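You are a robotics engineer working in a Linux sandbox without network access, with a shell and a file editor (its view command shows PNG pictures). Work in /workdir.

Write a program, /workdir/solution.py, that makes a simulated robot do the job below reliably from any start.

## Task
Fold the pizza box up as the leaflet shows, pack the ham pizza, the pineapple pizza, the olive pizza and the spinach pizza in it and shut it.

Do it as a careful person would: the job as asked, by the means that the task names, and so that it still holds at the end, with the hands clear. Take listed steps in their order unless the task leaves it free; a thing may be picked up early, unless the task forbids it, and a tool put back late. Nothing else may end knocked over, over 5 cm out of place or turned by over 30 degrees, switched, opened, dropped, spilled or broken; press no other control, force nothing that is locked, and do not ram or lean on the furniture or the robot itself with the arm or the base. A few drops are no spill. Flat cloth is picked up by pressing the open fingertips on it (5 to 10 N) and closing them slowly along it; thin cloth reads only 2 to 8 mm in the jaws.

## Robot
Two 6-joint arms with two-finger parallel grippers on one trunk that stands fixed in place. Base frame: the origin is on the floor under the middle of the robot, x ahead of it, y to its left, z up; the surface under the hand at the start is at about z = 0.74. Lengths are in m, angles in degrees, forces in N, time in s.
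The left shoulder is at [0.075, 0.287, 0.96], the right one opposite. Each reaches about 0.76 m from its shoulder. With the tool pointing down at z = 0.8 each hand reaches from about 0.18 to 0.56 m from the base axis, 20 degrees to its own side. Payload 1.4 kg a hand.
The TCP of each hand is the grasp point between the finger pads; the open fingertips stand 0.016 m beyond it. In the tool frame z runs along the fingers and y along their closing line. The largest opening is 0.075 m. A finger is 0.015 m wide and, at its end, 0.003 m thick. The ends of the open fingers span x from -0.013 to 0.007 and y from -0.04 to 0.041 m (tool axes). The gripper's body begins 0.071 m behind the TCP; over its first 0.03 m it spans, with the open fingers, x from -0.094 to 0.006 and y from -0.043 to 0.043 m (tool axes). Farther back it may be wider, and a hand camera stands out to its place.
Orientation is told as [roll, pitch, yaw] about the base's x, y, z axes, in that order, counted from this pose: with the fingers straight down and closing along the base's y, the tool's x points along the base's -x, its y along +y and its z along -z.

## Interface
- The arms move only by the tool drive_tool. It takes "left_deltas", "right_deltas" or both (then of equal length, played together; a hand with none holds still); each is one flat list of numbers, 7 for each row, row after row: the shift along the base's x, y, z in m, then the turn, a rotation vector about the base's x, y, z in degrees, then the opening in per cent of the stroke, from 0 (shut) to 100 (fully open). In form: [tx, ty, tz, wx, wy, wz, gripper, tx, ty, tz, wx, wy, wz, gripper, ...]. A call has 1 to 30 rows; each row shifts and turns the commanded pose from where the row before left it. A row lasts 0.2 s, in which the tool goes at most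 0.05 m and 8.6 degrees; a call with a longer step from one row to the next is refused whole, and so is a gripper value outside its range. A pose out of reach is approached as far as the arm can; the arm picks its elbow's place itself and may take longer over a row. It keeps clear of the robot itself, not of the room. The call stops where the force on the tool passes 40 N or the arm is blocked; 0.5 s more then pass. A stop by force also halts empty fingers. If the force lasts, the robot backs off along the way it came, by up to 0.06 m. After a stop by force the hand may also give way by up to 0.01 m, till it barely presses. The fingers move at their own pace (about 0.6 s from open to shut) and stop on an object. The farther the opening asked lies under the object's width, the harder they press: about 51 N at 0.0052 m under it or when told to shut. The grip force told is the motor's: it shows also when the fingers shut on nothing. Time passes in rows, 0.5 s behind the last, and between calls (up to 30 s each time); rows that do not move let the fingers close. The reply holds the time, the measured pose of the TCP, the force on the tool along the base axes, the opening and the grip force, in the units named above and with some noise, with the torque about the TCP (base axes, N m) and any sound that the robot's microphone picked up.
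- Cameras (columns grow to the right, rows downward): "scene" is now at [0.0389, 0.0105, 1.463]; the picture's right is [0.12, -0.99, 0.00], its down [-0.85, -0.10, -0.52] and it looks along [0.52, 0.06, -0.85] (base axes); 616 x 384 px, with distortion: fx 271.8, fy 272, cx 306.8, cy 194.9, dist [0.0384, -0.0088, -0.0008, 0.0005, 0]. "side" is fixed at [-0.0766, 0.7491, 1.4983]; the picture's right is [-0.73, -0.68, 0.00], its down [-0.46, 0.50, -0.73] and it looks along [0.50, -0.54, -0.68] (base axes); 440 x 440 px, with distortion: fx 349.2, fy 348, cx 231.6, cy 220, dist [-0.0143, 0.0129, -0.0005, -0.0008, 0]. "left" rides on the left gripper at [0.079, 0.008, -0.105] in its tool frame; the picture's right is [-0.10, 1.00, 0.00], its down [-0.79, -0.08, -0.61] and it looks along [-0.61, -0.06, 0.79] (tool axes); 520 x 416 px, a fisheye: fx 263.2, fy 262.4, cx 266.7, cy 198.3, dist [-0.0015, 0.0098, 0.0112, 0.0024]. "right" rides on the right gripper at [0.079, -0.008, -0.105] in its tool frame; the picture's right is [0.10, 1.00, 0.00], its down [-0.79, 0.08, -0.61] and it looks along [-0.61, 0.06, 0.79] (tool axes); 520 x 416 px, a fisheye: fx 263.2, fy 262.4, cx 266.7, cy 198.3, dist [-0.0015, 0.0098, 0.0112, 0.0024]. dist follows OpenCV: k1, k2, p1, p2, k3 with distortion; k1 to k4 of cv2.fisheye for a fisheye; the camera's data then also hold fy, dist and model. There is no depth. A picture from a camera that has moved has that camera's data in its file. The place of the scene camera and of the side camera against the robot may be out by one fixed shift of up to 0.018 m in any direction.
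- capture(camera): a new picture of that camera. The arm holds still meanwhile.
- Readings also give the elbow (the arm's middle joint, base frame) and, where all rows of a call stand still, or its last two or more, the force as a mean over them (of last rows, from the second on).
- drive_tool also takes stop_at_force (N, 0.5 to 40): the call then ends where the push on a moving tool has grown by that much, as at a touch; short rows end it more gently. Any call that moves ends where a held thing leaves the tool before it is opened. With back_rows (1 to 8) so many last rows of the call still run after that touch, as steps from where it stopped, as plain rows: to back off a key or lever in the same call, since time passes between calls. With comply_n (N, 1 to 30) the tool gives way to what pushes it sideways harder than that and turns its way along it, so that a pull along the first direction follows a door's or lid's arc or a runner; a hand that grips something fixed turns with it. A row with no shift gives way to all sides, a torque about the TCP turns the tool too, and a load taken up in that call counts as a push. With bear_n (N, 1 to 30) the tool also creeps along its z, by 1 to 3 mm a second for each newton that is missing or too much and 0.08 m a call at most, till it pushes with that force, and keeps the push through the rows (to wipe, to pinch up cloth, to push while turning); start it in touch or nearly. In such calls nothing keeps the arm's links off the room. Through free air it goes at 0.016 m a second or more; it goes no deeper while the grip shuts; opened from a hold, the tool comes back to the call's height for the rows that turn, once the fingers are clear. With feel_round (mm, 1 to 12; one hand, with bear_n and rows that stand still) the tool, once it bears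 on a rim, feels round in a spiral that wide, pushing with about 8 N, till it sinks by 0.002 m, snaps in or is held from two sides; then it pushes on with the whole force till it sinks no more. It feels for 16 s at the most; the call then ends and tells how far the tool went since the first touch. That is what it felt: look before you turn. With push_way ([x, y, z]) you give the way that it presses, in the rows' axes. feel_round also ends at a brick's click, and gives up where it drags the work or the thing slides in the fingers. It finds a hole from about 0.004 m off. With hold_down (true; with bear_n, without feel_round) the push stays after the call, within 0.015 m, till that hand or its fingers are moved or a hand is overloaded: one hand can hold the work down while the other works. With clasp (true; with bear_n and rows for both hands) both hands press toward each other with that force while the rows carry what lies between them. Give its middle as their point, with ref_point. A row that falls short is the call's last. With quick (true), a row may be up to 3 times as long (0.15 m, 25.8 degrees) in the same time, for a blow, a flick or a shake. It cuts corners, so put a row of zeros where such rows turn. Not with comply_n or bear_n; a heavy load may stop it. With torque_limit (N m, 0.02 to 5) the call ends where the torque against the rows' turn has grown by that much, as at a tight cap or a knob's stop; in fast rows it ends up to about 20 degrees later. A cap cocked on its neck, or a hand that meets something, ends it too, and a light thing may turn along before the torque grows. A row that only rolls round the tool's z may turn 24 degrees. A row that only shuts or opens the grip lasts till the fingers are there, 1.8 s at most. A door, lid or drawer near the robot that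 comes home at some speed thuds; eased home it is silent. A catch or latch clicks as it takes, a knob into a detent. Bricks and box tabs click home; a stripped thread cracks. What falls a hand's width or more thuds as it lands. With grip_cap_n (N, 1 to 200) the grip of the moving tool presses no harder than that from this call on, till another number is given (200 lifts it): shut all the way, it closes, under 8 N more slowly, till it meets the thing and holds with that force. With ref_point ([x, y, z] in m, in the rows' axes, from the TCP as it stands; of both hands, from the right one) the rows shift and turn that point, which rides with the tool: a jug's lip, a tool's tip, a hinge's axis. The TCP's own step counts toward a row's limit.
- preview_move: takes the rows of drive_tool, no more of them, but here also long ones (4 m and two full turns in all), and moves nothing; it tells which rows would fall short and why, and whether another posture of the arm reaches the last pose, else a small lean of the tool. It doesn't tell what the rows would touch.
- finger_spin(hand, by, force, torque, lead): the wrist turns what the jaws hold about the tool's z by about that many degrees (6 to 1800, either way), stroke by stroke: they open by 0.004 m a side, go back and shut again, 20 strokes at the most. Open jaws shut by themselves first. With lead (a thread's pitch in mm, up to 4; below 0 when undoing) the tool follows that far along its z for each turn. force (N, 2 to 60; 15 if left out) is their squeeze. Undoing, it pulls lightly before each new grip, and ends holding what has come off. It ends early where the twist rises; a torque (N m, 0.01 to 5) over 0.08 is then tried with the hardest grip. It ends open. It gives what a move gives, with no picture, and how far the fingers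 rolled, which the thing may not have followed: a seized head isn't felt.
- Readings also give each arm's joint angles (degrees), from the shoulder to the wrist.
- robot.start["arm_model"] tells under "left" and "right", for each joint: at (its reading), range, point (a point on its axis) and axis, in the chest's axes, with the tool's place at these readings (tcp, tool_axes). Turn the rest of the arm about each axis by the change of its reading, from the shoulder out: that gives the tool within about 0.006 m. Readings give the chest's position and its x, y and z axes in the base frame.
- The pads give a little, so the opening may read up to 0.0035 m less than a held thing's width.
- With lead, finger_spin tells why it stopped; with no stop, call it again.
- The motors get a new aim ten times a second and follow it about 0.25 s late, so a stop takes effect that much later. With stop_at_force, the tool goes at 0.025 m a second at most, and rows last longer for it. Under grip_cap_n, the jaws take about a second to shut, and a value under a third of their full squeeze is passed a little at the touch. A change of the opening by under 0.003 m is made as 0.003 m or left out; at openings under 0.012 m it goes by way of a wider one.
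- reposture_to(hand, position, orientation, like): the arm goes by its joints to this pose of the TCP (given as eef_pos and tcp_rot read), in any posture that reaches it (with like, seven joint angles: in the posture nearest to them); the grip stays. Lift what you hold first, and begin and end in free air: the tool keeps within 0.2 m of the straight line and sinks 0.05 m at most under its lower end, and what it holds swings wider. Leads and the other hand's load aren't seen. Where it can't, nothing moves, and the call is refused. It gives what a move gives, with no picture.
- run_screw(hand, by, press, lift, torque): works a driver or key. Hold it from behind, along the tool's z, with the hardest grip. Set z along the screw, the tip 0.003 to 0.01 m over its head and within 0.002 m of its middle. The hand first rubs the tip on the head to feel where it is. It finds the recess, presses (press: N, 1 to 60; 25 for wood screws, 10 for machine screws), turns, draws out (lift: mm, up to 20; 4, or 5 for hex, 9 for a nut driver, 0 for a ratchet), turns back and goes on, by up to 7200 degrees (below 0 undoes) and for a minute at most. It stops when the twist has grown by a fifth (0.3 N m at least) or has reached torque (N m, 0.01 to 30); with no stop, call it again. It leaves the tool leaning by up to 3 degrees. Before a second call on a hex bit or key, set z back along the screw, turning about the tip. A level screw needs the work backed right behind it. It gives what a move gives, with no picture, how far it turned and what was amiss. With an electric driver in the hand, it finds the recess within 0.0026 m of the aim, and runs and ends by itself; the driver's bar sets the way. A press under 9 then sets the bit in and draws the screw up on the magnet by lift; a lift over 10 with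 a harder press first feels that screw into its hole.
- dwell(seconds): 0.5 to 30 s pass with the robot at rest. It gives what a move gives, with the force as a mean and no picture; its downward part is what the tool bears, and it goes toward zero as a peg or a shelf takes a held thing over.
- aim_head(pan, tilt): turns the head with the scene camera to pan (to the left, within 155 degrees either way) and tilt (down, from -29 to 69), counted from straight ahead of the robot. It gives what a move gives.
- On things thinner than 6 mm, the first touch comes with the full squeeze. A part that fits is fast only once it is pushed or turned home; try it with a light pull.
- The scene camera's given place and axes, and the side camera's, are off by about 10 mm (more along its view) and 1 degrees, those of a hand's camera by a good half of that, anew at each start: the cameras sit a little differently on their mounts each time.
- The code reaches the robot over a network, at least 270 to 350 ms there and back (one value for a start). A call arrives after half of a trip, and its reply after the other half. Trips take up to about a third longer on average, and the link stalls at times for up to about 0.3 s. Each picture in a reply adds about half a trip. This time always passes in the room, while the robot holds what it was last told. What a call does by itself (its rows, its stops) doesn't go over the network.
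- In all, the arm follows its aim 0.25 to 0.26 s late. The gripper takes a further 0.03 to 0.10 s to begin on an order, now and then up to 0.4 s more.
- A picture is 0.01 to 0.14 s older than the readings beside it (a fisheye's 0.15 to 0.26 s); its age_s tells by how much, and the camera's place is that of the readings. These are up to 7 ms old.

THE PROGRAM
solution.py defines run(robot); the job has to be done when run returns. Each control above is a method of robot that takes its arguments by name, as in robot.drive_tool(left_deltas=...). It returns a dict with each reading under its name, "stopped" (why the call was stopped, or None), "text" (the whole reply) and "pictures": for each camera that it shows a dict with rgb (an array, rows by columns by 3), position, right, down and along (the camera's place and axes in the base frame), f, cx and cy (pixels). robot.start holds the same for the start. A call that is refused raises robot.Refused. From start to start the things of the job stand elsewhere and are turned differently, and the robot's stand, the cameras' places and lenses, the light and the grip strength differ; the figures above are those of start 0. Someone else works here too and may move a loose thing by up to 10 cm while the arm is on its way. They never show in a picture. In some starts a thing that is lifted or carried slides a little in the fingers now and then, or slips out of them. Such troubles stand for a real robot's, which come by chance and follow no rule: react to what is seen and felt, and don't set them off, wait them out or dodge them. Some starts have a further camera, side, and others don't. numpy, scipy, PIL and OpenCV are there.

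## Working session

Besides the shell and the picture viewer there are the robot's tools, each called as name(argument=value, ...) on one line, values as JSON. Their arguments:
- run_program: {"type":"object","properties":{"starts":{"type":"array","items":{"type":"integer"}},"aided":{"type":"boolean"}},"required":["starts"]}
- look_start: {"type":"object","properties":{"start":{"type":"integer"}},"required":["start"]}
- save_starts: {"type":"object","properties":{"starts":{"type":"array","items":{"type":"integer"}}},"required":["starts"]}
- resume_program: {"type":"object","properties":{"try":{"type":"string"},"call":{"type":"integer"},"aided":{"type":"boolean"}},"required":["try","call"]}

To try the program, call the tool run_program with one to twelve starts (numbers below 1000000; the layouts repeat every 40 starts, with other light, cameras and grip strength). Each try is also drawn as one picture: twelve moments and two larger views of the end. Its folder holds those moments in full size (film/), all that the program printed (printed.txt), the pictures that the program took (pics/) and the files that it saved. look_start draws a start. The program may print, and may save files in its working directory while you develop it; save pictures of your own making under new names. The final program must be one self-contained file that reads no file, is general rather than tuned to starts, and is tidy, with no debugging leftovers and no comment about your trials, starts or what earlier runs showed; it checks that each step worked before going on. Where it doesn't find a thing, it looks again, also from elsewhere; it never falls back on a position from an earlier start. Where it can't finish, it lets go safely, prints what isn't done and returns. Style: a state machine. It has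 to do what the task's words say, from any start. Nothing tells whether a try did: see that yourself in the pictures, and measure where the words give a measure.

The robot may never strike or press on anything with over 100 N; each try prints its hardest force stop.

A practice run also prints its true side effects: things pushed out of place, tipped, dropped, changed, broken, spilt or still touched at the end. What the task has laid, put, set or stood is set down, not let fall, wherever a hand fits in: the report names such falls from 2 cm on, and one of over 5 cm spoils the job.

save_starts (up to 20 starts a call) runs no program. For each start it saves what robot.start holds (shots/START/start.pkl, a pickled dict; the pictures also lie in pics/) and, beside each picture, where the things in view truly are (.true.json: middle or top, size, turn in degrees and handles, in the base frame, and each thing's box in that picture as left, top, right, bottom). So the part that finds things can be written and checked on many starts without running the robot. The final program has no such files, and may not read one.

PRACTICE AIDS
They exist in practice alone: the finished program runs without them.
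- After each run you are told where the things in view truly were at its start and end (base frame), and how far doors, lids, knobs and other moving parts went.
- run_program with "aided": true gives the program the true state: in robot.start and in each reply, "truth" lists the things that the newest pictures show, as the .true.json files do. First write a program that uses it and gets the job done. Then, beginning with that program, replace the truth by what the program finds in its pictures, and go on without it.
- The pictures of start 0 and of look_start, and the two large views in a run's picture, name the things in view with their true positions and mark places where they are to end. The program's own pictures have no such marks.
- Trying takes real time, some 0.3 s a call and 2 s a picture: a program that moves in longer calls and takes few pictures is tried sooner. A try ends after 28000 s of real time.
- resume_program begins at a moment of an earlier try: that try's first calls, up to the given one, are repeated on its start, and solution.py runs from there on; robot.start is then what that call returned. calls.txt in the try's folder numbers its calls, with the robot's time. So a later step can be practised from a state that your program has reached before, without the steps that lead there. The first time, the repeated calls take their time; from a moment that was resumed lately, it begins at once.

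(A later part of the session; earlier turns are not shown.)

```bash
cd /workdir && cat fin/f_moves.py
```

```text
# ---------------------------------------------------------------- the moves, in the box frame

LEFT, RIGHT, FRONT, BACK = 1, -1, -1, 1
WALL, FLAT, STEEP = 48.0, 9.0, 20.0
SIDE_NAMES, END_NAMES = {LEFT: 'left', RIGHT: 'right'}, {FRONT: 'front', BACK: 'back'}
ACROSS = yaw(-90)


def press(place, turn, force):
    """Shut fingers come along their axis and hold the floor down."""
    down = Pose(vec(*place, CARD), turn, speed=40)
    return [down.free(90 * turn[:, 2]), down.free(10 * turn[:, 2], hold=0.2), down, down.but(push=-force * UP, hold=0.2)]


@dataclass
class Flap:
    """A panel that one hand folds: one finger holds the card down inside the crease, the other rolls the panel over."""
    panel: str
    hinge: np.ndarray
    out: np.ndarray
    width: float
    turn: np.ndarray
    goal: float
    deepest: float = 31.0
    roll: float = 48.0
    force: float = 23.0

    def pose(self, inset, roll, gap, load=1.0, z=CARD, share=0.0, **more):
        turn, inner = lean(self.out, roll) @ self.turn, -np.sign(self.turn[:, 1] @ self.out)
        place = self.hinge - inset * self.out + z * UP - inner * share * gap * turn[:, 1]
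        return Pose(place, turn, gap, inner * (1 - 2 * share), -load * self.force * (UP + 0.15 * self.out), **more)

    def views(self):
        """From one side alone, the panel's edge looks the same at two angles."""
        return [Pose(self.hinge + offset * self.out + 95 * UP, self.turn, OPEN) for offset in (-62, 18)]

    def inset(self, angle):
        return min(18, 64 - self.width) if angle < FLAT else min(self.deepest, 69 - self.width * cos(angle))

    def approach(self, angle):
        inset = self.inset(angle) - 5
        above = self.pose(inset, 2, OPEN, 0, 22 + self.width * sin(angle), hold=0.2)
        return [above.free(40 * UP), above, self.pose(inset, 2, OPEN, 0, 8, speed=80)]

    def levelled(self, roll):
        return self.pose(self.inset(0), roll, min(self.inset(0) + self.width + 9, OPEN), share=0.3, hold=0.2)

    def lift(self, roll):
        """The edge of the flat panel is pinched against the grip of the pressing finger, and lifted."""
        inset, pinch = self.inset(0), {'grip': 0, 'cap': 0.68 * self.force}
        return [self.pose(inset, roll, inset + self.width - 1, share=0.3, hold=0.2, **pinch), self.pose(inset, -30, inset + self.width - 5, 0.9, **pinch)]

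    def landing(self, angle):
        inset, roll = self.inset(angle), np.interp(angle, (10, 25), (-1, -2.5))
        return [self.pose(inset, roll, OPEN, 0, 0, speed=60), self.pose(inset, roll, OPEN, 0.9, hold=0.2)]

    def stroke(self, angle):
        """The outer finger takes the slanting panel along; a harder pinch would make the inner one slip."""
        inset, pinch = self.inset(angle), {'grip': 0, 'cap': 0.5 * self.force}
        return [*self.landing(angle), self.pose(inset, -5, 62, 0.9, **pinch), self.pose(inset, -40, 45, 0.9, hold=0.6, **pinch)]

    def is_over(self, angle, gap):
        """Whether the jaws have closed over the panel, instead of sticking on its edge."""
        return angle > STEEP and gap < 0.77 * self.inset(angle) + 0.4 * self.width

    def overbend(self, angle):
        """The panel goes far over, and is held there for the card to yield."""
        inset = self.inset(angle)
        return [self.pose(inset, -self.roll, 20, 0.75, grip=0, cap=0.87 * self.force, hold=11), self.pose(inset, -38, 48, 0.6)]

    def leave(self, angle):
        inset = self.inset(angle)
        return [self.pose(inset, -20, 70, 0.2), self.pose(inset, -3, OPEN, 0, 12), self.pose(inset, 0, OPEN, 0, 90)]

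    def needs(self):
        return {'left': [*self.views(), self.levelled(3), self.stroke(20)[-1], self.overbend(60)[0]]}


class Hook(Flap):
    """The front wall, with the inner wall standing on it, may not go past the upright."""

    def stroke(self, angle):
        inset = self.inset(angle)
        pinch = {'grip': 0.7 * inset + 47, 'cap': 0.5 * self.force}
        return [*self.landing(angle), self.pose(inset, -5, 68, 0.9, **pinch), self.pose(inset, -45, pinch['grip'], 0.9, hold=3, **pinch)]

    def is_over(self, angle, gap):
        return False

    def needs(self):
        return {'left': [*self.views(), self.levelled(3), self.stroke(20)[-1]]}


def side_walls(side):
    return [Flap(f'{SIDE_NAMES[side]} side', vec(u, 94 * side, 0), vec(0, side, 0), WALL, pitch(slant), 82, roll=51)
            for u, slant in ((-10, 0), (-10, -12), (20, 0), (-30, -20))]


def wings(side):
    return [Flap(f'{SIDE_NAMES[side]} wing', vec(u, 90.5 * side, 0), vec(0, side, 0), 39.5, pitch(slant), 85)
            for u, slant in ((228, 0), (225, -12), (222, -22))]


def inner_walls():
    return [Flap('inner wall', vec(-144.5, 18, 0), vec(-1, 0, 0), 46.5, ACROSS @ pitch(slant), 82, deepest=28) for slant in (0, -12)]


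def hooks():
    return [Hook('front wall', vec(-89, 12, 0), vec(-1, 0, 0), 57, ACROSS @ pitch(-20), 32)]


def lid_flaps():
    return [Flap('flap', vec(305, 0, 0), vec(1, 0, 0), 40.5, ACROSS @ pitch(slant), 70, roll=43, force=17) for slant in (-15, -25, 0)]


@dataclass
class Ear:
    """An ear is swept in by the shut fingers, then pinched toward its side wall, while the other hand holds the floor."""
    side: int
    end: int

    def __post_init__(self):
        self.hand, self.helper = HANDS[::self.side]
        self.panel = f'{self.hand} {END_NAMES[self.end]} ear'
        self.goal = 82 if self.end == FRONT else 88

    def ways(self, angle):
        """Along the ear, and the way that it turns."""
        return vec(self.end * cos(angle), -self.side * sin(angle), 0), vec(-self.end * sin(angle), -self.side * cos(angle), 0)

    def holder(self):
        return press((0, -35 * self.side), lean((0, -self.side), 25), 13)

    def views(self):
        return [Pose(vec(95 * self.end + u, v * self.side, 105), lean((0, self.side), 12), OPEN) for u, v in ((45, 30), (0, 80))]

    def swept(self, angle, load=1.0, **more):
        tilt, slant, twist = (25, -5, 0) if self.end == BACK else (10, -22, 97) if self.side == LEFT else (25, -5, 160)
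        along, ahead = self.ways(angle)
        place = vec(86 * self.end, 94 * self.side, np.interp(angle, (35, 80), (10, 16))) + 38 * along - 6 * ahead
        push = load * np.interp(angle, (-10, 20, 150), (0, 1, 3.5)) * ahead
        return Pose(place, lean((0, self.side), tilt) @ pitch(slant) @ yaw(twist), push=push, speed=80, **more)

    def sweep(self):
        moves = [*map(self.swept, (-35, 0, 25, 50, 65, 80)), self.swept(95, hold=1.6), self.swept(75, 0.5), self.swept(55, 0), self.swept(30, 0)]
        return [moves[0].free(70 * UP), *moves, moves[-1].free(60 * UP)]

    def pinched(self, angle, load=1.0, **more):
        """The inner finger's nearest corner lies on the ear, and the outer finger backs the side wall."""
        tilt, slant = {(LEFT, BACK): (3, -10), (LEFT, FRONT): (3, 0), (RIGHT, BACK): (12, -25), (RIGHT, FRONT): (12, -10)}[self.side, self.end]
        turn, z = lean((0, self.side), tilt) @ pitch(slant), np.interp(angle, (50, 100), (30, 34))
        corners = []
        for x, flare in ((5, 0), (-5, -0.84)):
            for face in (0, -self.side):
                corner, edge = turn @ DOWN @ vec(x, 3 * face, 0), turn @ DOWN @ vec(flare, 0.305 * face, -1)
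                corners += [corner, corner + edge * (WALL - z - corner[2]) / edge[2]]
        along, ahead = self.ways(angle)
        depths = np.array(corners) @ ahead
        contact = np.average(corners, 0, np.exp(depths / 1.5))
        place = vec(86 * self.end, np.interp(angle, (90, 140), (95, 98.5)) * self.side, z) + (41 - contact @ along) * along - (CARD / 2 + depths.max()) * ahead
        gap = (95.5 + np.interp(angle, (115, 140), (13, 5)) - self.side * place[1]) / cos(tilt)
        push = vec(-self.end * load * np.interp(angle, (60, 100, 150), (0, 2.5, 1.5)), 0, 0)
        return Pose(place, turn, gap, -self.side, push, speed=60, **more)

    def pinch(self, extra=0):
        deepest = self.pinched((143 if self.end == FRONT else 157) + extra, hold=10)
        clear = deepest.free(vec(0, self.side * (deepest.gap + 4 - OPEN), 0), gap=OPEN, speed=60, hold=0.2)
        return [self.pinched(28).free(45 * UP), *map(self.pinched, (28, 60, 85, 110, 130)), deepest, clear, clear.free(55 * UP)]

    def needs(self):
        return {self.hand: [*self.views(), *map(self.swept, (-35, 50, 95)), *self.pinch()[1::5]], self.helper: self.holder()[::3]}


class FrontWall:
    """The creased front wall is raised against the ears, and the inner wall is rolled over them."""
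    ASIDE, RIDGE = 48, -85.5

    @staticmethod
    def turn(tilt, slant=-15):
        return lean((-1, 0), tilt) @ ACROSS @ pitch(slant)

    def holder(self):
        return press((-5, -28), lean((0, -1), 27), 16)

    def raised(self, angle, rest):
        """The near finger bears the wall: at first its top corner, then its face."""
        tilt, overlap = np.interp(angle, (25, 60), (40, 45)), np.interp(angle, (25, 84), (22, 27))
        corner = vec(-88 - 56 * cos(angle) - 1.5 * sin(angle), self.ASIDE, 1.5 + 55 * sin(angle))
        along = vec(sin(tilt), 0, -cos(tilt)) if tilt < 90 - angle else vec(cos(angle), 0, -sin(angle))
        push = np.interp(angle, (rest, 84), (0, 6)) * vec(sin(angle), 0, 0.3 * cos(angle))
        return Pose(corner + overlap * along, self.turn(tilt), OPEN, -1, push, speed=60, hold=0.2)

    def entry(self, rest):
        beside = self.raised(rest, rest).moved(vec(-16, 0, 0))
        return [beside.free(50 * beside.turn[:, 2]), beside]

    def roll(self):
        """The near finger keeps the front wall up, and the far one presses the inner wall over and down."""
        steps = [(29, 45, 75, 6, 0), (29, 45, 50, 5, 1), (29, 40, 43, 4, 3), (28, 33, 37, 3, 5), (27, 24, 30, 3, 6), (25, 16, 25, 3, 7), (22, 8, 20, 2, 8), (18, 0, 16, 1, 9)]
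        return [Pose(vec(-92, self.ASIDE, z), self.turn(tilt), gap, -1, vec(ahead, 0, -down), speed=60, cap=30, hold=0.4) for z, tilt, gap, ahead, down in steps]

    def straddle(self, gap, force, slant=-15, **more):
        """The fingertips stand on either side of the double wall."""
        return Pose(vec(self.RIDGE, self.ASIDE, CARD), self.turn(0, slant), gap, push=-force * UP, speed=50, **more)

    def lock(self):
        """The palm's edge presses the ridge down, till the tabs stand on the floor."""
        palm = Pose(vec(self.RIDGE, -65, 54), self.turn(0, 23), 12, push=-20 * UP, spot=PALM_EDGE, speed=50)
        return [self.straddle(14, 10), self.straddle(14, 10, 15), palm, palm.but(push=-31 * UP, hold=0.6)]

    def knead(self, cap):
        """The jaws work the tabs to and fro over their slots."""
        palm = self.lock()[-1]
        return [palm.but(grip=0, cap=cap), palm]

    def needs(self):
        return {'left': [*self.entry(30), self.roll()[0], self.straddle(20, 20), self.lock()[-1]], 'right': self.holder()[::3]}


def on_lid(wall, lid, along, off, v=0.0):
    """A point along the lid and off its inner face, and the way that the lid turns."""
    ahead = vec(-sin(wall + lid), 0, cos(wall + lid))
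    return vec(89 + WALL * cos(wall) + along * cos(wall + lid), v, CARD / 2 + WALL * sin(wall) + along * sin(wall + lid)) + off * ahead, ahead


class BackWall:
    """The back wall is raised with the lid, which is held by its left wing."""

    def holder(self):
        return press((-40, -45), lean((-1, 0), 8) @ yaw(90) @ pitch(-27), 13)

    def view(self):
        return Pose(vec(200, 40, 200), pitch(-20), OPEN)

    def held(self, angle, load=0.0, off=18, **more):
        place, ahead = on_lid(min(angle, 90), max(angle - 90, 0), 108, off, 90.5)
        return Pose(place, pitch(np.interp(angle, (0, 100), (-12, -72))), CARD, push=load * ahead, speed=100, grip=0, cap=12, **more)

    def bend(self):
        return [self.held(0, off=85).free(0, gap=40), self.held(0).free(0, gap=40, hold=0.2), self.held(0, hold=0.8),
                *(self.held(angle, 1.2) for angle in (15, 30, 45, 60, 75, 90)), self.held(100, 1.2, hold=10),
                self.held(85), self.held(70), self.held(55, hold=0.2), self.held(55).free(0, gap=30), self.held(55, off=80).free(0, gap=30)]

    def needs(self):
        return {'left': [self.held(angle) for angle in (0, 30, 60, 100)], 'right': self.holder()[::3]}


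@dataclass
class Lid:
    """The far finger hooks the lid's end and draws it over; then the near finger tucks the flap in."""
    slant: float
    wall: float
    lid: float

    def hooked(self, wall, load=1.0):
        corner, ahead = on_lid(wall, self.lid, 168, -2)
        return Pose(corner - 18 * UP, FrontWall.turn(0, self.slant), OPEN, 1, load * ahead, speed=100)

    def pressed(self, angle, tilt=0, gap=OPEN, force=1.5, hold=0.0):
        place, ahead = on_lid(90, angle - 90, np.interp(angle, (90, 130), (148, 120)), -3)
        return Pose(place, FrontWall.turn(tilt, self.slant), gap, 1, force * ahead, speed=80, hold=hold)

    def view(self):
        return self.hooked(self.wall).free(vec(0, 0, 75))

    def draw(self):
        hook = self.hooked(self.wall)
        moves = [hook.free(vec(20, 0, 45)), hook.free(vec(20, 0, 0)), hook, *(self.hooked(wall) for wall in (60, 75) if wall > self.wall + 5)]
        return moves + [self.pressed(angle) for angle in (100, 115) if angle > max(self.wall, 75) + self.lid + 10] + [self.pressed(130, hold=0.2)]

    def tuck(self):
        return [self.pressed(140, 5), self.pressed(150, 10, hold=0.2), self.pressed(158, 19, 64), self.pressed(160, 19, 56, hold=0.4),
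                self.pressed(168, 23, 54, hold=0.4), self.pressed(172, 18, 54, hold=0.4), self.pressed(173, 14, 62), self.pressed(175, 5, hold=0.4),
                self.pressed(180, force=4, hold=0.4), self.pressed(180, force=8, hold=8)]

    def needs(self):
        return {'left': self.draw()[1:] + self.tuck()[3:6]}


@dataclass
class Slot:
    """A pizza's place in the box, and how the hand is turned to set it down there."""
    u: float
    v: float
    twist: float
    slant: float

    def pose(self):
        return holding_pizza(vec(self.u, self.v, CARD), self.twist, self.slant)

    def view(self):
        return self.pose().free(100 * UP, gap=OPEN)

    def needs(self):
        return {'right': [self.pose().but(gap=62), self.view()]}


def holding_pizza(foot, twist, slant):
    return Pose(foot + 7 * UP, yaw(twist) @ pitch(slant), 2 * PIZZA_RADIUS - 8, spot=PADS, grip=0, cap=PIZZA_GRIP)


def handles(belief):
    """Ways to take the box: by its left side wall or, while the lid lies flat, by its left wing."""
    grips = [(vec(u, 94, 28), slant) for u, slant in ((35, -5), (35, -20), (0, -20), (-35, -22), (45, 10))]
    if belief['left wing'] > 70 and belief['back wall'] < 10:
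        grips += [(vec(u, 90.5, 22), slant) for u, slant in ((200, -5), (200, -22), (250, 0))]
    return [Pose(place, pitch(slant), CARD, grip=0, cap=25, speed=90) for place, slant in grips]
```

```bash
cd /workdir && cat fin/g_worker.py
```

```text
# ---------------------------------------------------------------- acting, looking and planning

ENOUGH, PLENTY = 8.0, 20.0
PLACINGS = np.array(list(product(range(160, 461, 20), range(20, 341, 20), range(-30, 31, 10))), float)
CAMERA_VIEWS = {
    'left': [((40, 30, 150), ACROSS @ pitch(8)), ((20, 0, 115), yaw(-45)), ((0, 0, 115), lean((0, -1), 30)), ((90, 0, 120), pitch(-10)),
             ((0, -20, 120), yaw(75) @ pitch(-5)), ((0, 0, 115), lean((0, 1), 30)), ((90, 0, 115), pitch(-25) @ ACROSS),
             ((-20, 0, 120), ACROSS @ pitch(-12)), ((0, -50, 130), pitch(-10))],
    'right': [((0, -70, 150), yaw(90) @ pitch(-5)), ((0, -50, 115), yaw(55) @ pitch(-15)), ((10, -50, 115), lean((0, -1), 25) @ pitch(-5)),
              ((-30, -60, 120), lean((0, -1), 25) @ yaw(125)), ((40, -80, 130), yaw(35) @ pitch(-24)), ((30, -30, 120), yaw(80) @ pitch(-25))]}


class Setback(Exception):
    """A step has failed; the hands are to be freed before it is tried again."""


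def table_frames(placings):
    return np.c_[placings[:, :2], np.full(len(placings), TABLE)], Rotation.from_rotvec(np.outer(placings[:, 2], UP), degrees=True).as_matrix()


class Worker:
    """The robot with what it knows of the table."""

    def __init__(self, robot):
        self.robot, self.belief = robot, Belief()
        self.arms = {name: Arm(name, robot.start, self.belief) for name in HANDS}
        self.left, self.right = self.arms.values()
        self.things, self.clicks = {}, 0

    def other(self, arm):
        return self.right if arm is self.left else self.left

    def send(self, arm, rows, cap):
        """One call of drive_tool; gives what stopped it, and how far it fell short."""
        reply = self.robot.drive_tool(**{arm.name + '_deltas': rows.ravel().tolist()}, grip_cap_n=float(cap))
        for each in self.arms.values():
            each.read(reply)
        self.clicks += sum(line.count('click') for line in reply['text'].splitlines() if line.startswith('heard'))
        return reply['stopped'], [1000 * float(short) for short in re.findall(r'short by ([\d.]+) m', reply['text'])]

    def drive(self, arm, aims, cap):
        """A stop slackens both arms, falling short only one; the move goes on if no harm was done."""
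        rows, owners = arm.rows(aims)
        for first in range(0, len(rows), 30):
            stop, short = self.send(arm, rows[first:first + 30], cap)
            for each in self.arms.values() if stop else [arm] * bool(short):
                each.sent = each.measured
            if stop and ('held thing' not in stop or cap == PIZZA_GRIP):
                raise Setback(stop)
            if max(short, default=0) > 8:
                raise Setback(f'the {arm.name} hand falls short')
            if stop:
                helper = self.other(arm)
                if helper.want.push.any():
                    self.drive(helper, [helper.last_aim], helper.want.cap)
                row = min(first + int(re.search(r'row (\d+)', stop)[1]), len(rows))
                return self.drive(arm, aims[owners[row - 1]:], cap)
            if short and len(rows) > first + 30:
                return self.drive(arm, aims[owners[first + 30]:], cap)

    def do(self, arm, poses, frame=None):
        """Go straight from pose to pose."""
        frame = frame or self.belief.frame()
        for cap, group in groupby(poses, lambda pose: pose.cap):
            self.drive(arm, [aim for pose in group for aim in arm.toward(pose.within(frame))], cap)

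    def travel(self, arm, pose, frame=None):
        """Go through the air to a pose."""
        helper = self.other(arm)
        body = block(helper.chain.forward(helper.joints)[:2], (-94, -45, -215), (104, 45, -60))
        solids = [*self.things.values(), body, block(ON_TABLE, (-999, -999, -999), (999, 999, 0)), *self.box_solids() * bool(self.things)]
        self.drive(arm, arm.route(pose.within(frame or self.belief.frame()), solids), pose.cap)

    def perform(self, arm, poses, frame=None):
        """Travel to the first pose, take out the arm's lag at the second, and go on through the others."""
        self.travel(arm, poses[0], frame)
        self.do(arm, [poses[1].but(hold=max(poses[1].hold, 0.4))], frame)
        arm.correct()
        self.do(arm, poses[2:], frame)

    def let_go(self, arm):
        """Stop pushing and draw the hand back along its fingers."""
        self.do(arm, [arm.want.free(0), arm.want.free(95 * arm.want.turn[:, 2])], IN_ROOM)

    def park(self, arm):
        rest = Pose(vec(240, 460 * arm.side, 240), gap=OPEN)
        if np.linalg.norm(arm.place() - rest.within(ON_TABLE).place) > 50:
            self.travel(arm, rest.but(hold=0.2), ON_TABLE)
            arm.realign()

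    def picture(self, arm=None, view=None, frame=None):
        """A picture from a hand at rest or from the head, with its camera put where it is believed to be."""
        name = arm.name if arm else 'scene'
        if view:
            self.travel(arm, view.but(hold=0.2), frame)
        if arm:
            self.drive(arm, [arm.last_aim], arm.want.cap)
        picture = Picture(name, self.robot.capture(camera=name)['pictures'][name], arm)
        self.belief.place(picture)
        if arm:
            picture.shade_fingers(picture.project(picture.tips))
        return picture

    def study(self, pictures, panel=None, angles=(), moved=4):
        """Fit the box to pictures, trying each of the angles for one panel; tells whether they bear a fit out."""
        self.belief.loosen(FOLDS, np.where(np.abs(self.belief.state[FOLDS]) > 8, 1.5, 0.3))
        for doubt in (moved, 22):
            self.belief.loosen(BOX, (doubt, doubt, doubt / 3))
            fit = self.belief.interpret(pictures, panel, angles)
            if min(fit.share(), fit.share(panel or 'floor')) > 0.7:
                self.belief.state, self.belief.spread = fit.state, fit.spread
                return fit
        return None

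    def look(self, arm, views, panel=None, angles=ANY_ANGLE, moved=4):
        """Find the box anew and measure a panel's angle, from other places if the first don't show it."""
        for shift, angles in ((0, angles), (vec(20, -15 * arm.side, 35), ANY_ANGLE)):
            pictures = [self.picture(arm, view.moved(shift)) for view in views]
            if self.study(pictures, panel, angles, moved):
                for picture in pictures:
                    self.belief.place(picture)
                return pictures
        raise Setback(f'the {panel or "box"} is not where it should be')

    def calibrate(self, arm):
        """Learn the arm's offsets and its camera's mount from views of the box."""
        views = [Pose(vec(*place), turn, OPEN) for place, turn in CAMERA_VIEWS[arm.name]]
        rooms = [min(self.room({arm.name: [view]})[0], 25) for view in views]
        pictures = [self.picture(arm, views[k]) for k in sorted(np.argsort(np.negative(rooms), kind='stable')[:len(views) * 2 // 3])]
        self.belief.sight_fingertips(pictures)
        if sum(self.study([picture], moved=0) is None for picture in pictures) > 1:
            raise Setback(f'the {arm.name} camera does not show the box')

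    def box_solids(self, panels=NAMES):
        turns, shifts, _, _ = BLANK.pose(np.zeros(3), np.eye(3), self.belief.state[FOLDS])
        shapes = [BLANK.outlines[k] @ turns[k].T + shifts[k] for k in map(NAMES.index, panels)]
        return [block(self.belief.frame(), corners.min(0) - 99 * UP, corners.max(0)) for corners in shapes]

    def room(self, needs, placings=None, solids=()):
        """The room that the arms have for their poses, with the box where it is or at other placings."""
        frames = table_frames(self.belief.state[None, BOX] if placings is None else placings)
        return np.min([self.arms[hand].room_for(poses, frames, [*self.things.values(), *solids]) for hand, poses in needs.items()], 0)

    def box_room(self, placings):
        turns, shifts, _, _ = BLANK.pose(np.zeros(3), np.eye(3), self.belief.state[FOLDS])
        points = turned(turns[BLANK.panel], BLANK.points[:, 3]) + shifts[BLANK.panel]
        origins, axes = table_frames(placings)
        return clearance(origins[:, None] + points @ np.swapaxes(axes, 1, 2), self.things.values())

    def best_placing(self, ways, later):
        """Where to take the box for the most room now and at the next steps: the room, the placing and the grip for it."""
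        here = self.belief.state[BOX]
        free = np.min([self.box_room(here + share * (PLACINGS - here)) + slack for share, slack in ((0.25, 14), (0.5, 10), (0.75, 5), (1, 0))], 0)
        chosen = free >= min(np.percentile(free, 98), 0)
        placings, free = PLACINGS[chosen], free[chosen]
        grips, lid = handles(self.belief), self.box_solids(('lid', 'left wing', 'flap')) * bool(self.belief['back wall'] > 10)
        holds = [np.minimum(self.room({'left': [grip]}, placings), self.room({'left': [grip]}, solids=lid)) + 6 for grip in grips]
        now, *then = (np.max([self.room(way.needs(), placings) for way in step], 0) for step in (ways, *later))
        room = np.min([now, free + 6, np.max(holds, 0)], 0)
        scores = np.minimum(room, PLENTY) + 2 * np.minimum(room - ENOUGH, 0) - np.abs(placings - here) @ (0.01, 0.01, 0.06)
        k = np.argmax(scores + sum(0.6 * np.clip(each, 0, 14) for each in then))
        return room[k], placings[k], grips[np.argmax(np.minimum(holds, PLENTY)[:, k])]

    def arrange(self, ways, later=()):
        """The way to do a step that leaves the arms room; the box is moved first where none does."""
        room = max(self.room(way.needs())[0] for way in ways)
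        if room < ENOUGH and self.belief['left side'] > 60:
            better, placing, grip = self.best_placing(ways, later)
            if better > room + 4:
                self.carry(placing, grip)
        return max(ways, key=lambda way: min(self.room(way.needs())[0], PLENTY))

    def carry(self, placing, grip):
        """Slide the box to another place."""
        view = grip.free(vec(0, -30, 85), gap=OPEN)
        self.park(self.right)
        self.look(self.left, [view])
        self.perform(self.left, [grip.free(55 * UP, gap=40), grip.free(0, gap=40), grip])
        self.do(self.left, [grip.but(hold=0.4), grip.free(0, gap=26), grip.free(65 * UP, gap=26)], table_frame(*placing))
        self.belief.reset(BOX, placing, 0)
        self.look(self.left, [view], moved=10)
```

```bash
cd /workdir && cat fin/h_job.py
```

```text
# ---------------------------------------------------------------- the job

SLOT_PLACES = [(36, 36), (-32, 36), (36, -36), (-32, -36)]
ATTEMPTS, STROKES = 6, 9


class State(Enum):
    SURVEY = 'finding the blank, the pizzas and the leaflet'
    SIDES = 'raising the side walls'
    SECOND_HAND = 'sighting the right hand in'
    EARS = 'folding the ears in'
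    INNER_WALL = 'creasing the inner wall'
    FRONT_WALL = 'raising the front wall'
    LOCK = 'locking the inner wall over the ears'
    LID_EDGES = 'folding up the wings and the flap of the lid'
    BACK_WALL = 'raising the back wall'
    PACK = 'packing the pizzas'
    SHUT = 'shutting the lid'
    DONE = 'done'


def slots(u, v):
    return [Slot(u, v, twist, slant) for slant in (-24, -10) for twist in (35, 55)]


class Job(Worker):
    """The state machine: each state does its step, checks it and names the next state."""

    def __init__(self, robot):
        super().__init__(robot)
        self.state, self.setbacks = State.SURVEY, Counter()
        self.board, self.folded, self.packed = None, set(), []

    def run(self):
        while self.state is not State.DONE:
            if self.setbacks[self.state] >= ATTEMPTS:
                states = list(State)
                print('Not done:', '; '.join(state.value for state in states[states.index(self.state):-1]) + '.')
                return
            self.step()
        print('The box is folded, packed and shut.')

    def step(self):
        try:
            if self.setbacks[self.state] and self.state is not State.SURVEY:
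                self.find_things()
            self.state = getattr(self, self.state.name.lower())()
        except (Setback, self.robot.Refused) as setback:
            print(f'Setback in {self.state.value}: {setback}')
            self.setbacks[self.state] += 1
            self.free_hands()

    def free_hands(self):
        """Let go, rise and park; a hand that is stopped on the way tries again from where it is."""
        for arm, _ in product(self.arms.values(), range(3)):
            arm.relax()
            try:
                if arm.want.place[2] < TABLE + 150:
                    gap = min(arm.width + 20, OPEN) if arm.width > 1.5 else 0
                    self.do(arm, [arm.want.but(gap=gap, hold=0.4), arm.want.free(90 * unit(arm.want.turn[:, 2] + UP), gap=gap)], IN_ROOM)
                self.park(arm)
            except (Setback, self.robot.Refused):
                continue

    def find_things(self):
        """Find the box, the board and the leaflet with the head, turned another way if need be."""
        for pan, tilt in ((18, 58), (5, 52), (30, 64)):
            self.robot.aim_head(pan=pan, tilt=tilt)
            self.robot.dwell(seconds=0.5)
            picture = self.picture()
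            placing, score = find_box(picture, self.belief)
            if score > 0.25:
                self.belief.reset(BOX, placing, (12, 12, 3))
                self.belief.loosen(MOUNT['scene'], (1, 1, 1, 0.2, 0.2, 0.2))
                self.study([picture])
                if self.place_things(picture):
                    return picture
        raise Setback('the box, the board and the leaflet are not all in sight')

    def place_things(self, picture):
        self.belief.place(picture)
        (board, board_score), (leaflet, leaflet_score) = find_board(picture), find_leaflet(picture)
        if board_score > 0.45:
            self.board = table_frame(*board)
            self.things['board'] = block(self.board, (-BOARD / 2, -BOARD / 2, -99), (BOARD / 2, BOARD / 2, BOARD_TOP))
            self.things['pizzas'] = block(self.board, (-74, -74, -99), (74, 74, BOARD_TOP + PIZZA_TOP))
        if leaflet_score > 0.7:
            origin, axes = table_frame(*leaflet)
            normals, offsets = self.things['leaflet'] = block((origin, axes), (0, 0, -99), LEAFLET)
            normals[3] = axes @ unit(vec(-1, 0, LEAFLET_SLOPE))
            offsets[3] = normals[3] @ origin
        return len(self.things) == 3

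    def survey(self):
        self.belief.reset(np.arange(len(DOUBT)), 0, DOUBT)
        self.things = {}
        for arm in self.arms.values():
            self.park(arm)
        picture = self.find_things()
        self.calibrate(self.left)
        self.place_things(picture)
        return State.SIDES

    def angles(self, *likely):
        """The angles at which a panel is sought: any, once something has gone wrong."""
        return ANY_ANGLE if self.setbacks[self.state] else likely

    def fold(self, flaps, later=()):
        """Stroke a panel over until it stays at its angle."""
        panel, goal = flaps[0].panel, flaps[0].goal
        if panel in self.folded:
            return
        flap = self.arrange(flaps, later)
        self.look(self.left, flap.views(), panel if self.setbacks[self.state] else None)
        for _ in range(STROKES):
            angle = self.belief[panel]
            if angle >= goal:
                self.folded.add(panel)
                return
            if self.room(flap.needs())[0] < 0:
                flap = self.arrange(flaps, later)
            self.stroke(flap, angle)
            self.look(self.left, flap.views(), panel, np.arange(2, min(2.5 * angle + 40, 100), 8))
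            goal -= 3 * (angle > flap.goal - 12)
        raise Setback(f'the {panel} does not stay up')

    def stroke(self, flap, angle):
        """A stop on the way only cuts the stroke short."""
        arm = self.left
        self.perform(arm, flap.approach(angle))
        try:
            self.do(arm, flap.lift(self.level(flap)) if angle < FLAT else flap.stroke(angle))
            if flap.is_over(angle, arm.width):
                self.do(arm, flap.overbend(angle))
        except Setback:
            arm.relax()
        self.do(arm, flap.leave(angle))

    def level(self, flap):
        """Land astride a flat panel and find the roll at which both fingertips bear."""
        arm, roll = self.left, 2.4
        self.do(arm, [flap.levelled(roll).free(-3 * UP, speed=60)])
        for step in (0.7, 0.7, 0.7, 0.5, 0.4, 0.3):
            self.do(arm, [flap.levelled(roll)])
            share = 0.5 - arm.moment @ self.belief.frame()[1] @ np.cross(UP, flap.out) / (flap.force * arm.width)
            if 0.3 < share < 0.9:
                break
            roll += step * np.sign(0.5 - share)
        return roll

    def sides(self):
        back_ears = [[Ear(side, BACK)] for side in (LEFT, RIGHT)]
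        self.fold(side_walls(LEFT))
        self.fold(side_walls(RIGHT), back_ears)
        return State.SECOND_HAND

    def second_hand(self):
        self.arrange([Ear(RIGHT, BACK)], [[Ear(LEFT, BACK)]])
        self.park(self.left)
        self.calibrate(self.right)
        return State.EARS

    def ears(self):
        ears = [Ear(RIGHT, BACK), Ear(LEFT, BACK), Ear(RIGHT, FRONT), Ear(LEFT, FRONT)]
        steps = [[ear] for ear in ears] + [inner_walls(), hooks()]
        for k, ear in enumerate(ears):
            if self.belief[ear.panel] < ear.goal - 4:
                self.arrange([ear], steps[k + 1:k + 3])
                self.fold_ear(ear)
        return State.INNER_WALL

    def fold_ear(self, ear):
        arm, helper = self.arms[ear.hand], self.arms[ear.helper]
        self.park(helper)
        self.look(arm, ear.views(), ear.panel, self.angles(-12, -3))
        self.perform(helper, ear.holder())
        for pinches in range(4):
            if self.belief[ear.panel] < 38:
                self.perform(arm, ear.sweep())
                self.look(arm, ear.views(), ear.panel, range(0, 80, 8))
            if self.belief[ear.panel] >= ear.goal - 2 * pinches:
                self.let_go(helper)
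                return
            if self.belief[ear.panel] >= 38:
                self.perform(arm, ear.pinch(4 * pinches))
                self.look(arm, ear.views(), ear.panel, range(44, 110, 8))
        raise Setback(f'the {ear.panel} does not stay in')

    def inner_wall(self):
        self.park(self.right)
        self.fold(inner_walls(), [hooks(), [FrontWall()]])
        return State.FRONT_WALL

    def front_wall(self):
        self.fold(hooks(), [[FrontWall()]])
        return State.LOCK

    def lock(self):
        front, arm, helper = self.arrange([FrontWall()]), self.left, self.right
        self.look(arm, hooks()[0].views(), 'front wall', self.angles(self.belief['front wall']))
        if self.belief['front wall'] > 80:
            return State.LID_EDGES
        self.perform(helper, front.holder())
        anchor = helper.place()

        def follow():
            """The held floor goes where the holding fingers go."""
            origin, axes = self.belief.frame()
            return origin + (helper.place() - anchor) * (1, 1, 0), axes

        rest = self.belief['front wall']
        self.perform(arm, front.entry(rest))
        def work(poses):
            for pose in poses:
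                self.do(arm, [pose], follow())
                arm.correct(vec(1, 1, 1, 3, 3, 3))

        work(front.raised(angle, rest) for angle in np.linspace(rest, 84, 6))
        work(front.roll()[:1])
        if arm.place()[2] < arm.want.place[2] - 8 or np.linalg.norm(arm.place() - arm.want.place) > 16:
            raise Setback('the front wall has not come upright')
        try:
            work(front.roll()[1:])
        except Setback:
            if arm.width > 22:
                raise
            self.drive(helper, [helper.last_aim], helper.want.cap)
        for panel, angle in (('front wall', 50), ('wall top', 25), ('inner wall', 87)):
            self.belief.expect(panel, angle, 10)
        if arm.width > 26:
            raise Setback('the inner wall has not rolled over')
        arm.trim[:] = 0
        for gap, force in ((18, 17), (22, 22), (26, 26)):
            self.do(arm, [front.straddle(gap, force, hold=0.8)], follow())
            if arm.place()[2] < TABLE + 9:
                break
        frame, self.clicks = follow(), 0
        self.let_go(helper)
        self.park(helper)
        self.do(arm, front.lock(), frame)
        for cap in (5, 5, 8, 8, 12):
            if self.clicks < 2:
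                self.do(arm, front.knead(cap), frame)
        self.do(arm, [arm.want.free(0, gap=12), arm.want.free(0, gap=OPEN, hold=0.4), arm.want.free(95 * UP, gap=OPEN)], IN_ROOM)
        if self.clicks:
            for panel, angle in (('wall top', 88), ('inner wall', 91)):
                self.belief.expect(panel, angle, 1)
        self.look(arm, hooks()[0].views(), 'front wall', range(42, 92, 8), moved=10)
        if self.belief['front wall'] < 80:
            raise Setback('the tabs do not hold in their slots')
        return State.LID_EDGES

    def lid_edges(self):
        steps = [wings(LEFT), wings(RIGHT), lid_flaps()]
        for k, flaps in enumerate(steps):
            self.fold(flaps, steps[k + 1:])
        return State.BACK_WALL

    def back_wall(self):
        back = self.arrange([BackWall()], [slots(*SLOT_PLACES[0]), slots(*SLOT_PLACES[-1])])
        self.look(self.left, [back.view()], 'back wall', self.angles(0))
        if self.belief['back wall'] < 15:
            self.perform(self.right, back.holder())
            self.perform(self.left, back.bend())
            self.let_go(self.right)
            self.park(self.right)
            self.belief.expect('lid', 1, 3)
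            self.look(self.left, [back.view()], 'back wall', range(0, 60, 8), moved=8)
        if self.belief['back wall'] < 15:
            raise Setback('the back wall has not risen')
        return State.PACK

    def footing(self, place):
        """The point of the board, the box's floor or the table that lies under a place."""
        for (origin, axes), half, height in ((self.board, BOARD / 2, BOARD_TOP), (self.belief.frame(), 92, CARD)):
            if np.abs((place[:2] - origin[:2]) @ axes[:2, :2]).max() < half:
                return vec(*place[:2], TABLE + height)
        return vec(*place[:2], TABLE)

    def spot_pizzas(self, picture, middle, reach):
        """The feet of the pizzas that a picture shows near a place."""
        found = find_pizzas(picture, middle[:2] - reach, middle[:2] + reach, self.footing(middle)[2] - TABLE)
        return [self.footing(place) for place, score in found if score > 0.55]

    def in_box(self, foot):
        origin, axes = self.belief.frame()
        return ((foot - origin) @ axes)[:2]

    def unpacked(self, feet):
        return [foot for foot in feet if all(np.linalg.norm(self.in_box(foot) - place) > 28 for place in self.packed)]

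    def find_pizza(self):
        """The nearest pizza that is still to be packed: on the board, or wherever one has come to lie."""
        board, box = self.board[0], self.belief.frame()[0]
        for middle in (board, (board + box) / 2, box, *(board + shift for shift in ((-90, 0, 0), (90, 0, 0), (0, -110, 0))), box - (110, 60, 0)):
            view = Pose(middle + (-5, -5, 165), yaw(35) @ pitch(-10), OPEN)
            found = self.unpacked(self.spot_pizzas(self.picture(self.right, view, IN_ROOM), middle, 170))
            if found:
                return min(found, key=lambda foot: np.linalg.norm(foot - box)), found
        raise Setback('no pizza is in sight')

    def take_pizza(self, slant):
        """Pick a pizza up, looking once more from just above it; gives the grip."""
        arm, (foot, others) = self.right, self.find_pizza()
        for _ in range(4):
            solids = [self.things['leaflet'], *self.box_solids(NAMES[1:]), *(disc(each) for each in others if np.linalg.norm(each - foot) > 35)]
            grip = max((holding_pizza(foot, twist, slant) for twist in (35, 10, 60, -15, 85, -40)),
                       key=lambda grip: min(arm.room_for([grip.but(gap=OPEN), grip.free(70 * UP)], [part[None] for part in IN_ROOM], solids)[0], 12))
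            self.perform(arm, [grip.free(70 * UP, gap=OPEN), grip.free(30 * UP, gap=OPEN)], IN_ROOM)
            others = self.unpacked(self.spot_pizzas(self.picture(arm), foot, 130))
            if not others:
                raise Setback('the pizza is gone')
            old, foot = foot, min(others, key=lambda each: np.linalg.norm(each - foot))
            if np.linalg.norm(foot - old) < 18:
                grip = grip.moved(foot - old)
                self.do(arm, [grip.free(24 * UP, gap=OPEN), grip.free(0, gap=OPEN, speed=60, hold=0.2)], IN_ROOM)
                grip = grip.moved(1.5 * max(arm.place()[2] - grip.place[2] - 3, 0) * UP)
                self.do(arm, [grip.free(0, gap=OPEN), grip.but(hold=1.0), grip.moved(70 * UP, speed=100)], IN_ROOM)
                if self.holds_pizza():
                    return grip
                break
        raise Setback('the pizza is not in the jaws')

    def holds_pizza(self):
        return self.right.want.cap == PIZZA_GRIP and 28 < self.right.width < 58

    def set_down(self, grip, frame):
        self.do(self.right, [grip.moved(45 * UP, hold=0.4)], frame)
        self.right.correct()
        self.do(self.right, [grip.moved(-2 * UP, speed=60, hold=0.4), grip.free(0, gap=62, hold=0.6), grip.free(100 * UP, gap=62)], frame)

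    def deliver(self, slot):
        """Bring a pizza over its slot, make sure of the box and set it down; after a mishap it goes back where it lay."""
        arm, above = self.right, slot.pose().moved(80 * UP, speed=120, hold=0.2)
        grip = self.take_pizza(slot.slant)
        try:
            self.travel(arm, above)
            if not self.study([self.picture(arm)]):
                self.travel(arm, grip.moved(120 * UP, speed=120), IN_ROOM)
                self.find_things()
            self.travel(arm, above)
            if not self.holds_pizza():
                raise Setback('the pizza has slipped out')
        except Setback:
            if self.holds_pizza():
                self.travel(arm, grip.moved(80 * UP, speed=120), IN_ROOM)
                self.set_down(grip, IN_ROOM)
            raise
        self.set_down(slot.pose(), None)

    def pack(self):
        while len(self.packed) < 4:
            free = [place for place in SLOT_PLACES if all(np.linalg.norm(place - each) > 35 for each in self.packed)]
            slot = self.arrange(slots(*free[0]), [slots(*free[-1])])
            self.park(self.left)
            self.deliver(slot)
            picture = self.look(self.right, [slot.view()])[0]
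            places = [self.in_box(foot) for foot in self.spot_pizzas(picture, self.belief.frame()[0], 100)]
            places = [place for place in places if np.linalg.norm(place - free[0]) < 20]
            if not places:
                raise Setback('the pizza does not lie in its place')
            self.packed.append(places[0])
        return State.SHUT

    def lid_is_shut(self):
        """Measure the lid from before the box, whether it has stayed down or sprung back."""
        pictures = [self.picture(self.left, Pose(vec(-115, v, z), pitch(-5), OPEN)) for v, z in ((-20, 190), (70, 140))]
        for wall in (88, 42):
            self.belief.expect('back wall', wall, 5)
            if self.study(pictures, 'lid', range(-6, 95, 8), moved=10):
                return self.belief['back wall'] + self.belief['lid'] > 174
        raise Setback('the lid is not where it should be')

    def shut(self):
        arm = self.left
        self.park(self.right)
        if not (self.setbacks[self.state] and self.lid_is_shut()):
            lid = self.arrange([Lid(slant, self.belief['back wall'], self.belief['lid']) for slant in (-12, -25)])
            self.look(arm, [lid.view()], 'back wall', [self.belief['back wall']])
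            lid = Lid(lid.slant, self.belief['back wall'], self.belief['lid'])
            self.perform(arm, lid.draw())
            self.belief.expect('back wall', 90, 2)
            self.study([self.picture(arm)], 'lid', (32, 40, 48), moved=15)
            self.do(arm, lid.tuck())
            self.do(arm, [arm.want.free(0), arm.want.free(90 * UP)], IN_ROOM)
            if not self.lid_is_shut():
                raise Setback('the lid does not stay shut')
        self.park(arm)
        return State.DONE


def run(robot):
    Job(robot).run()
```

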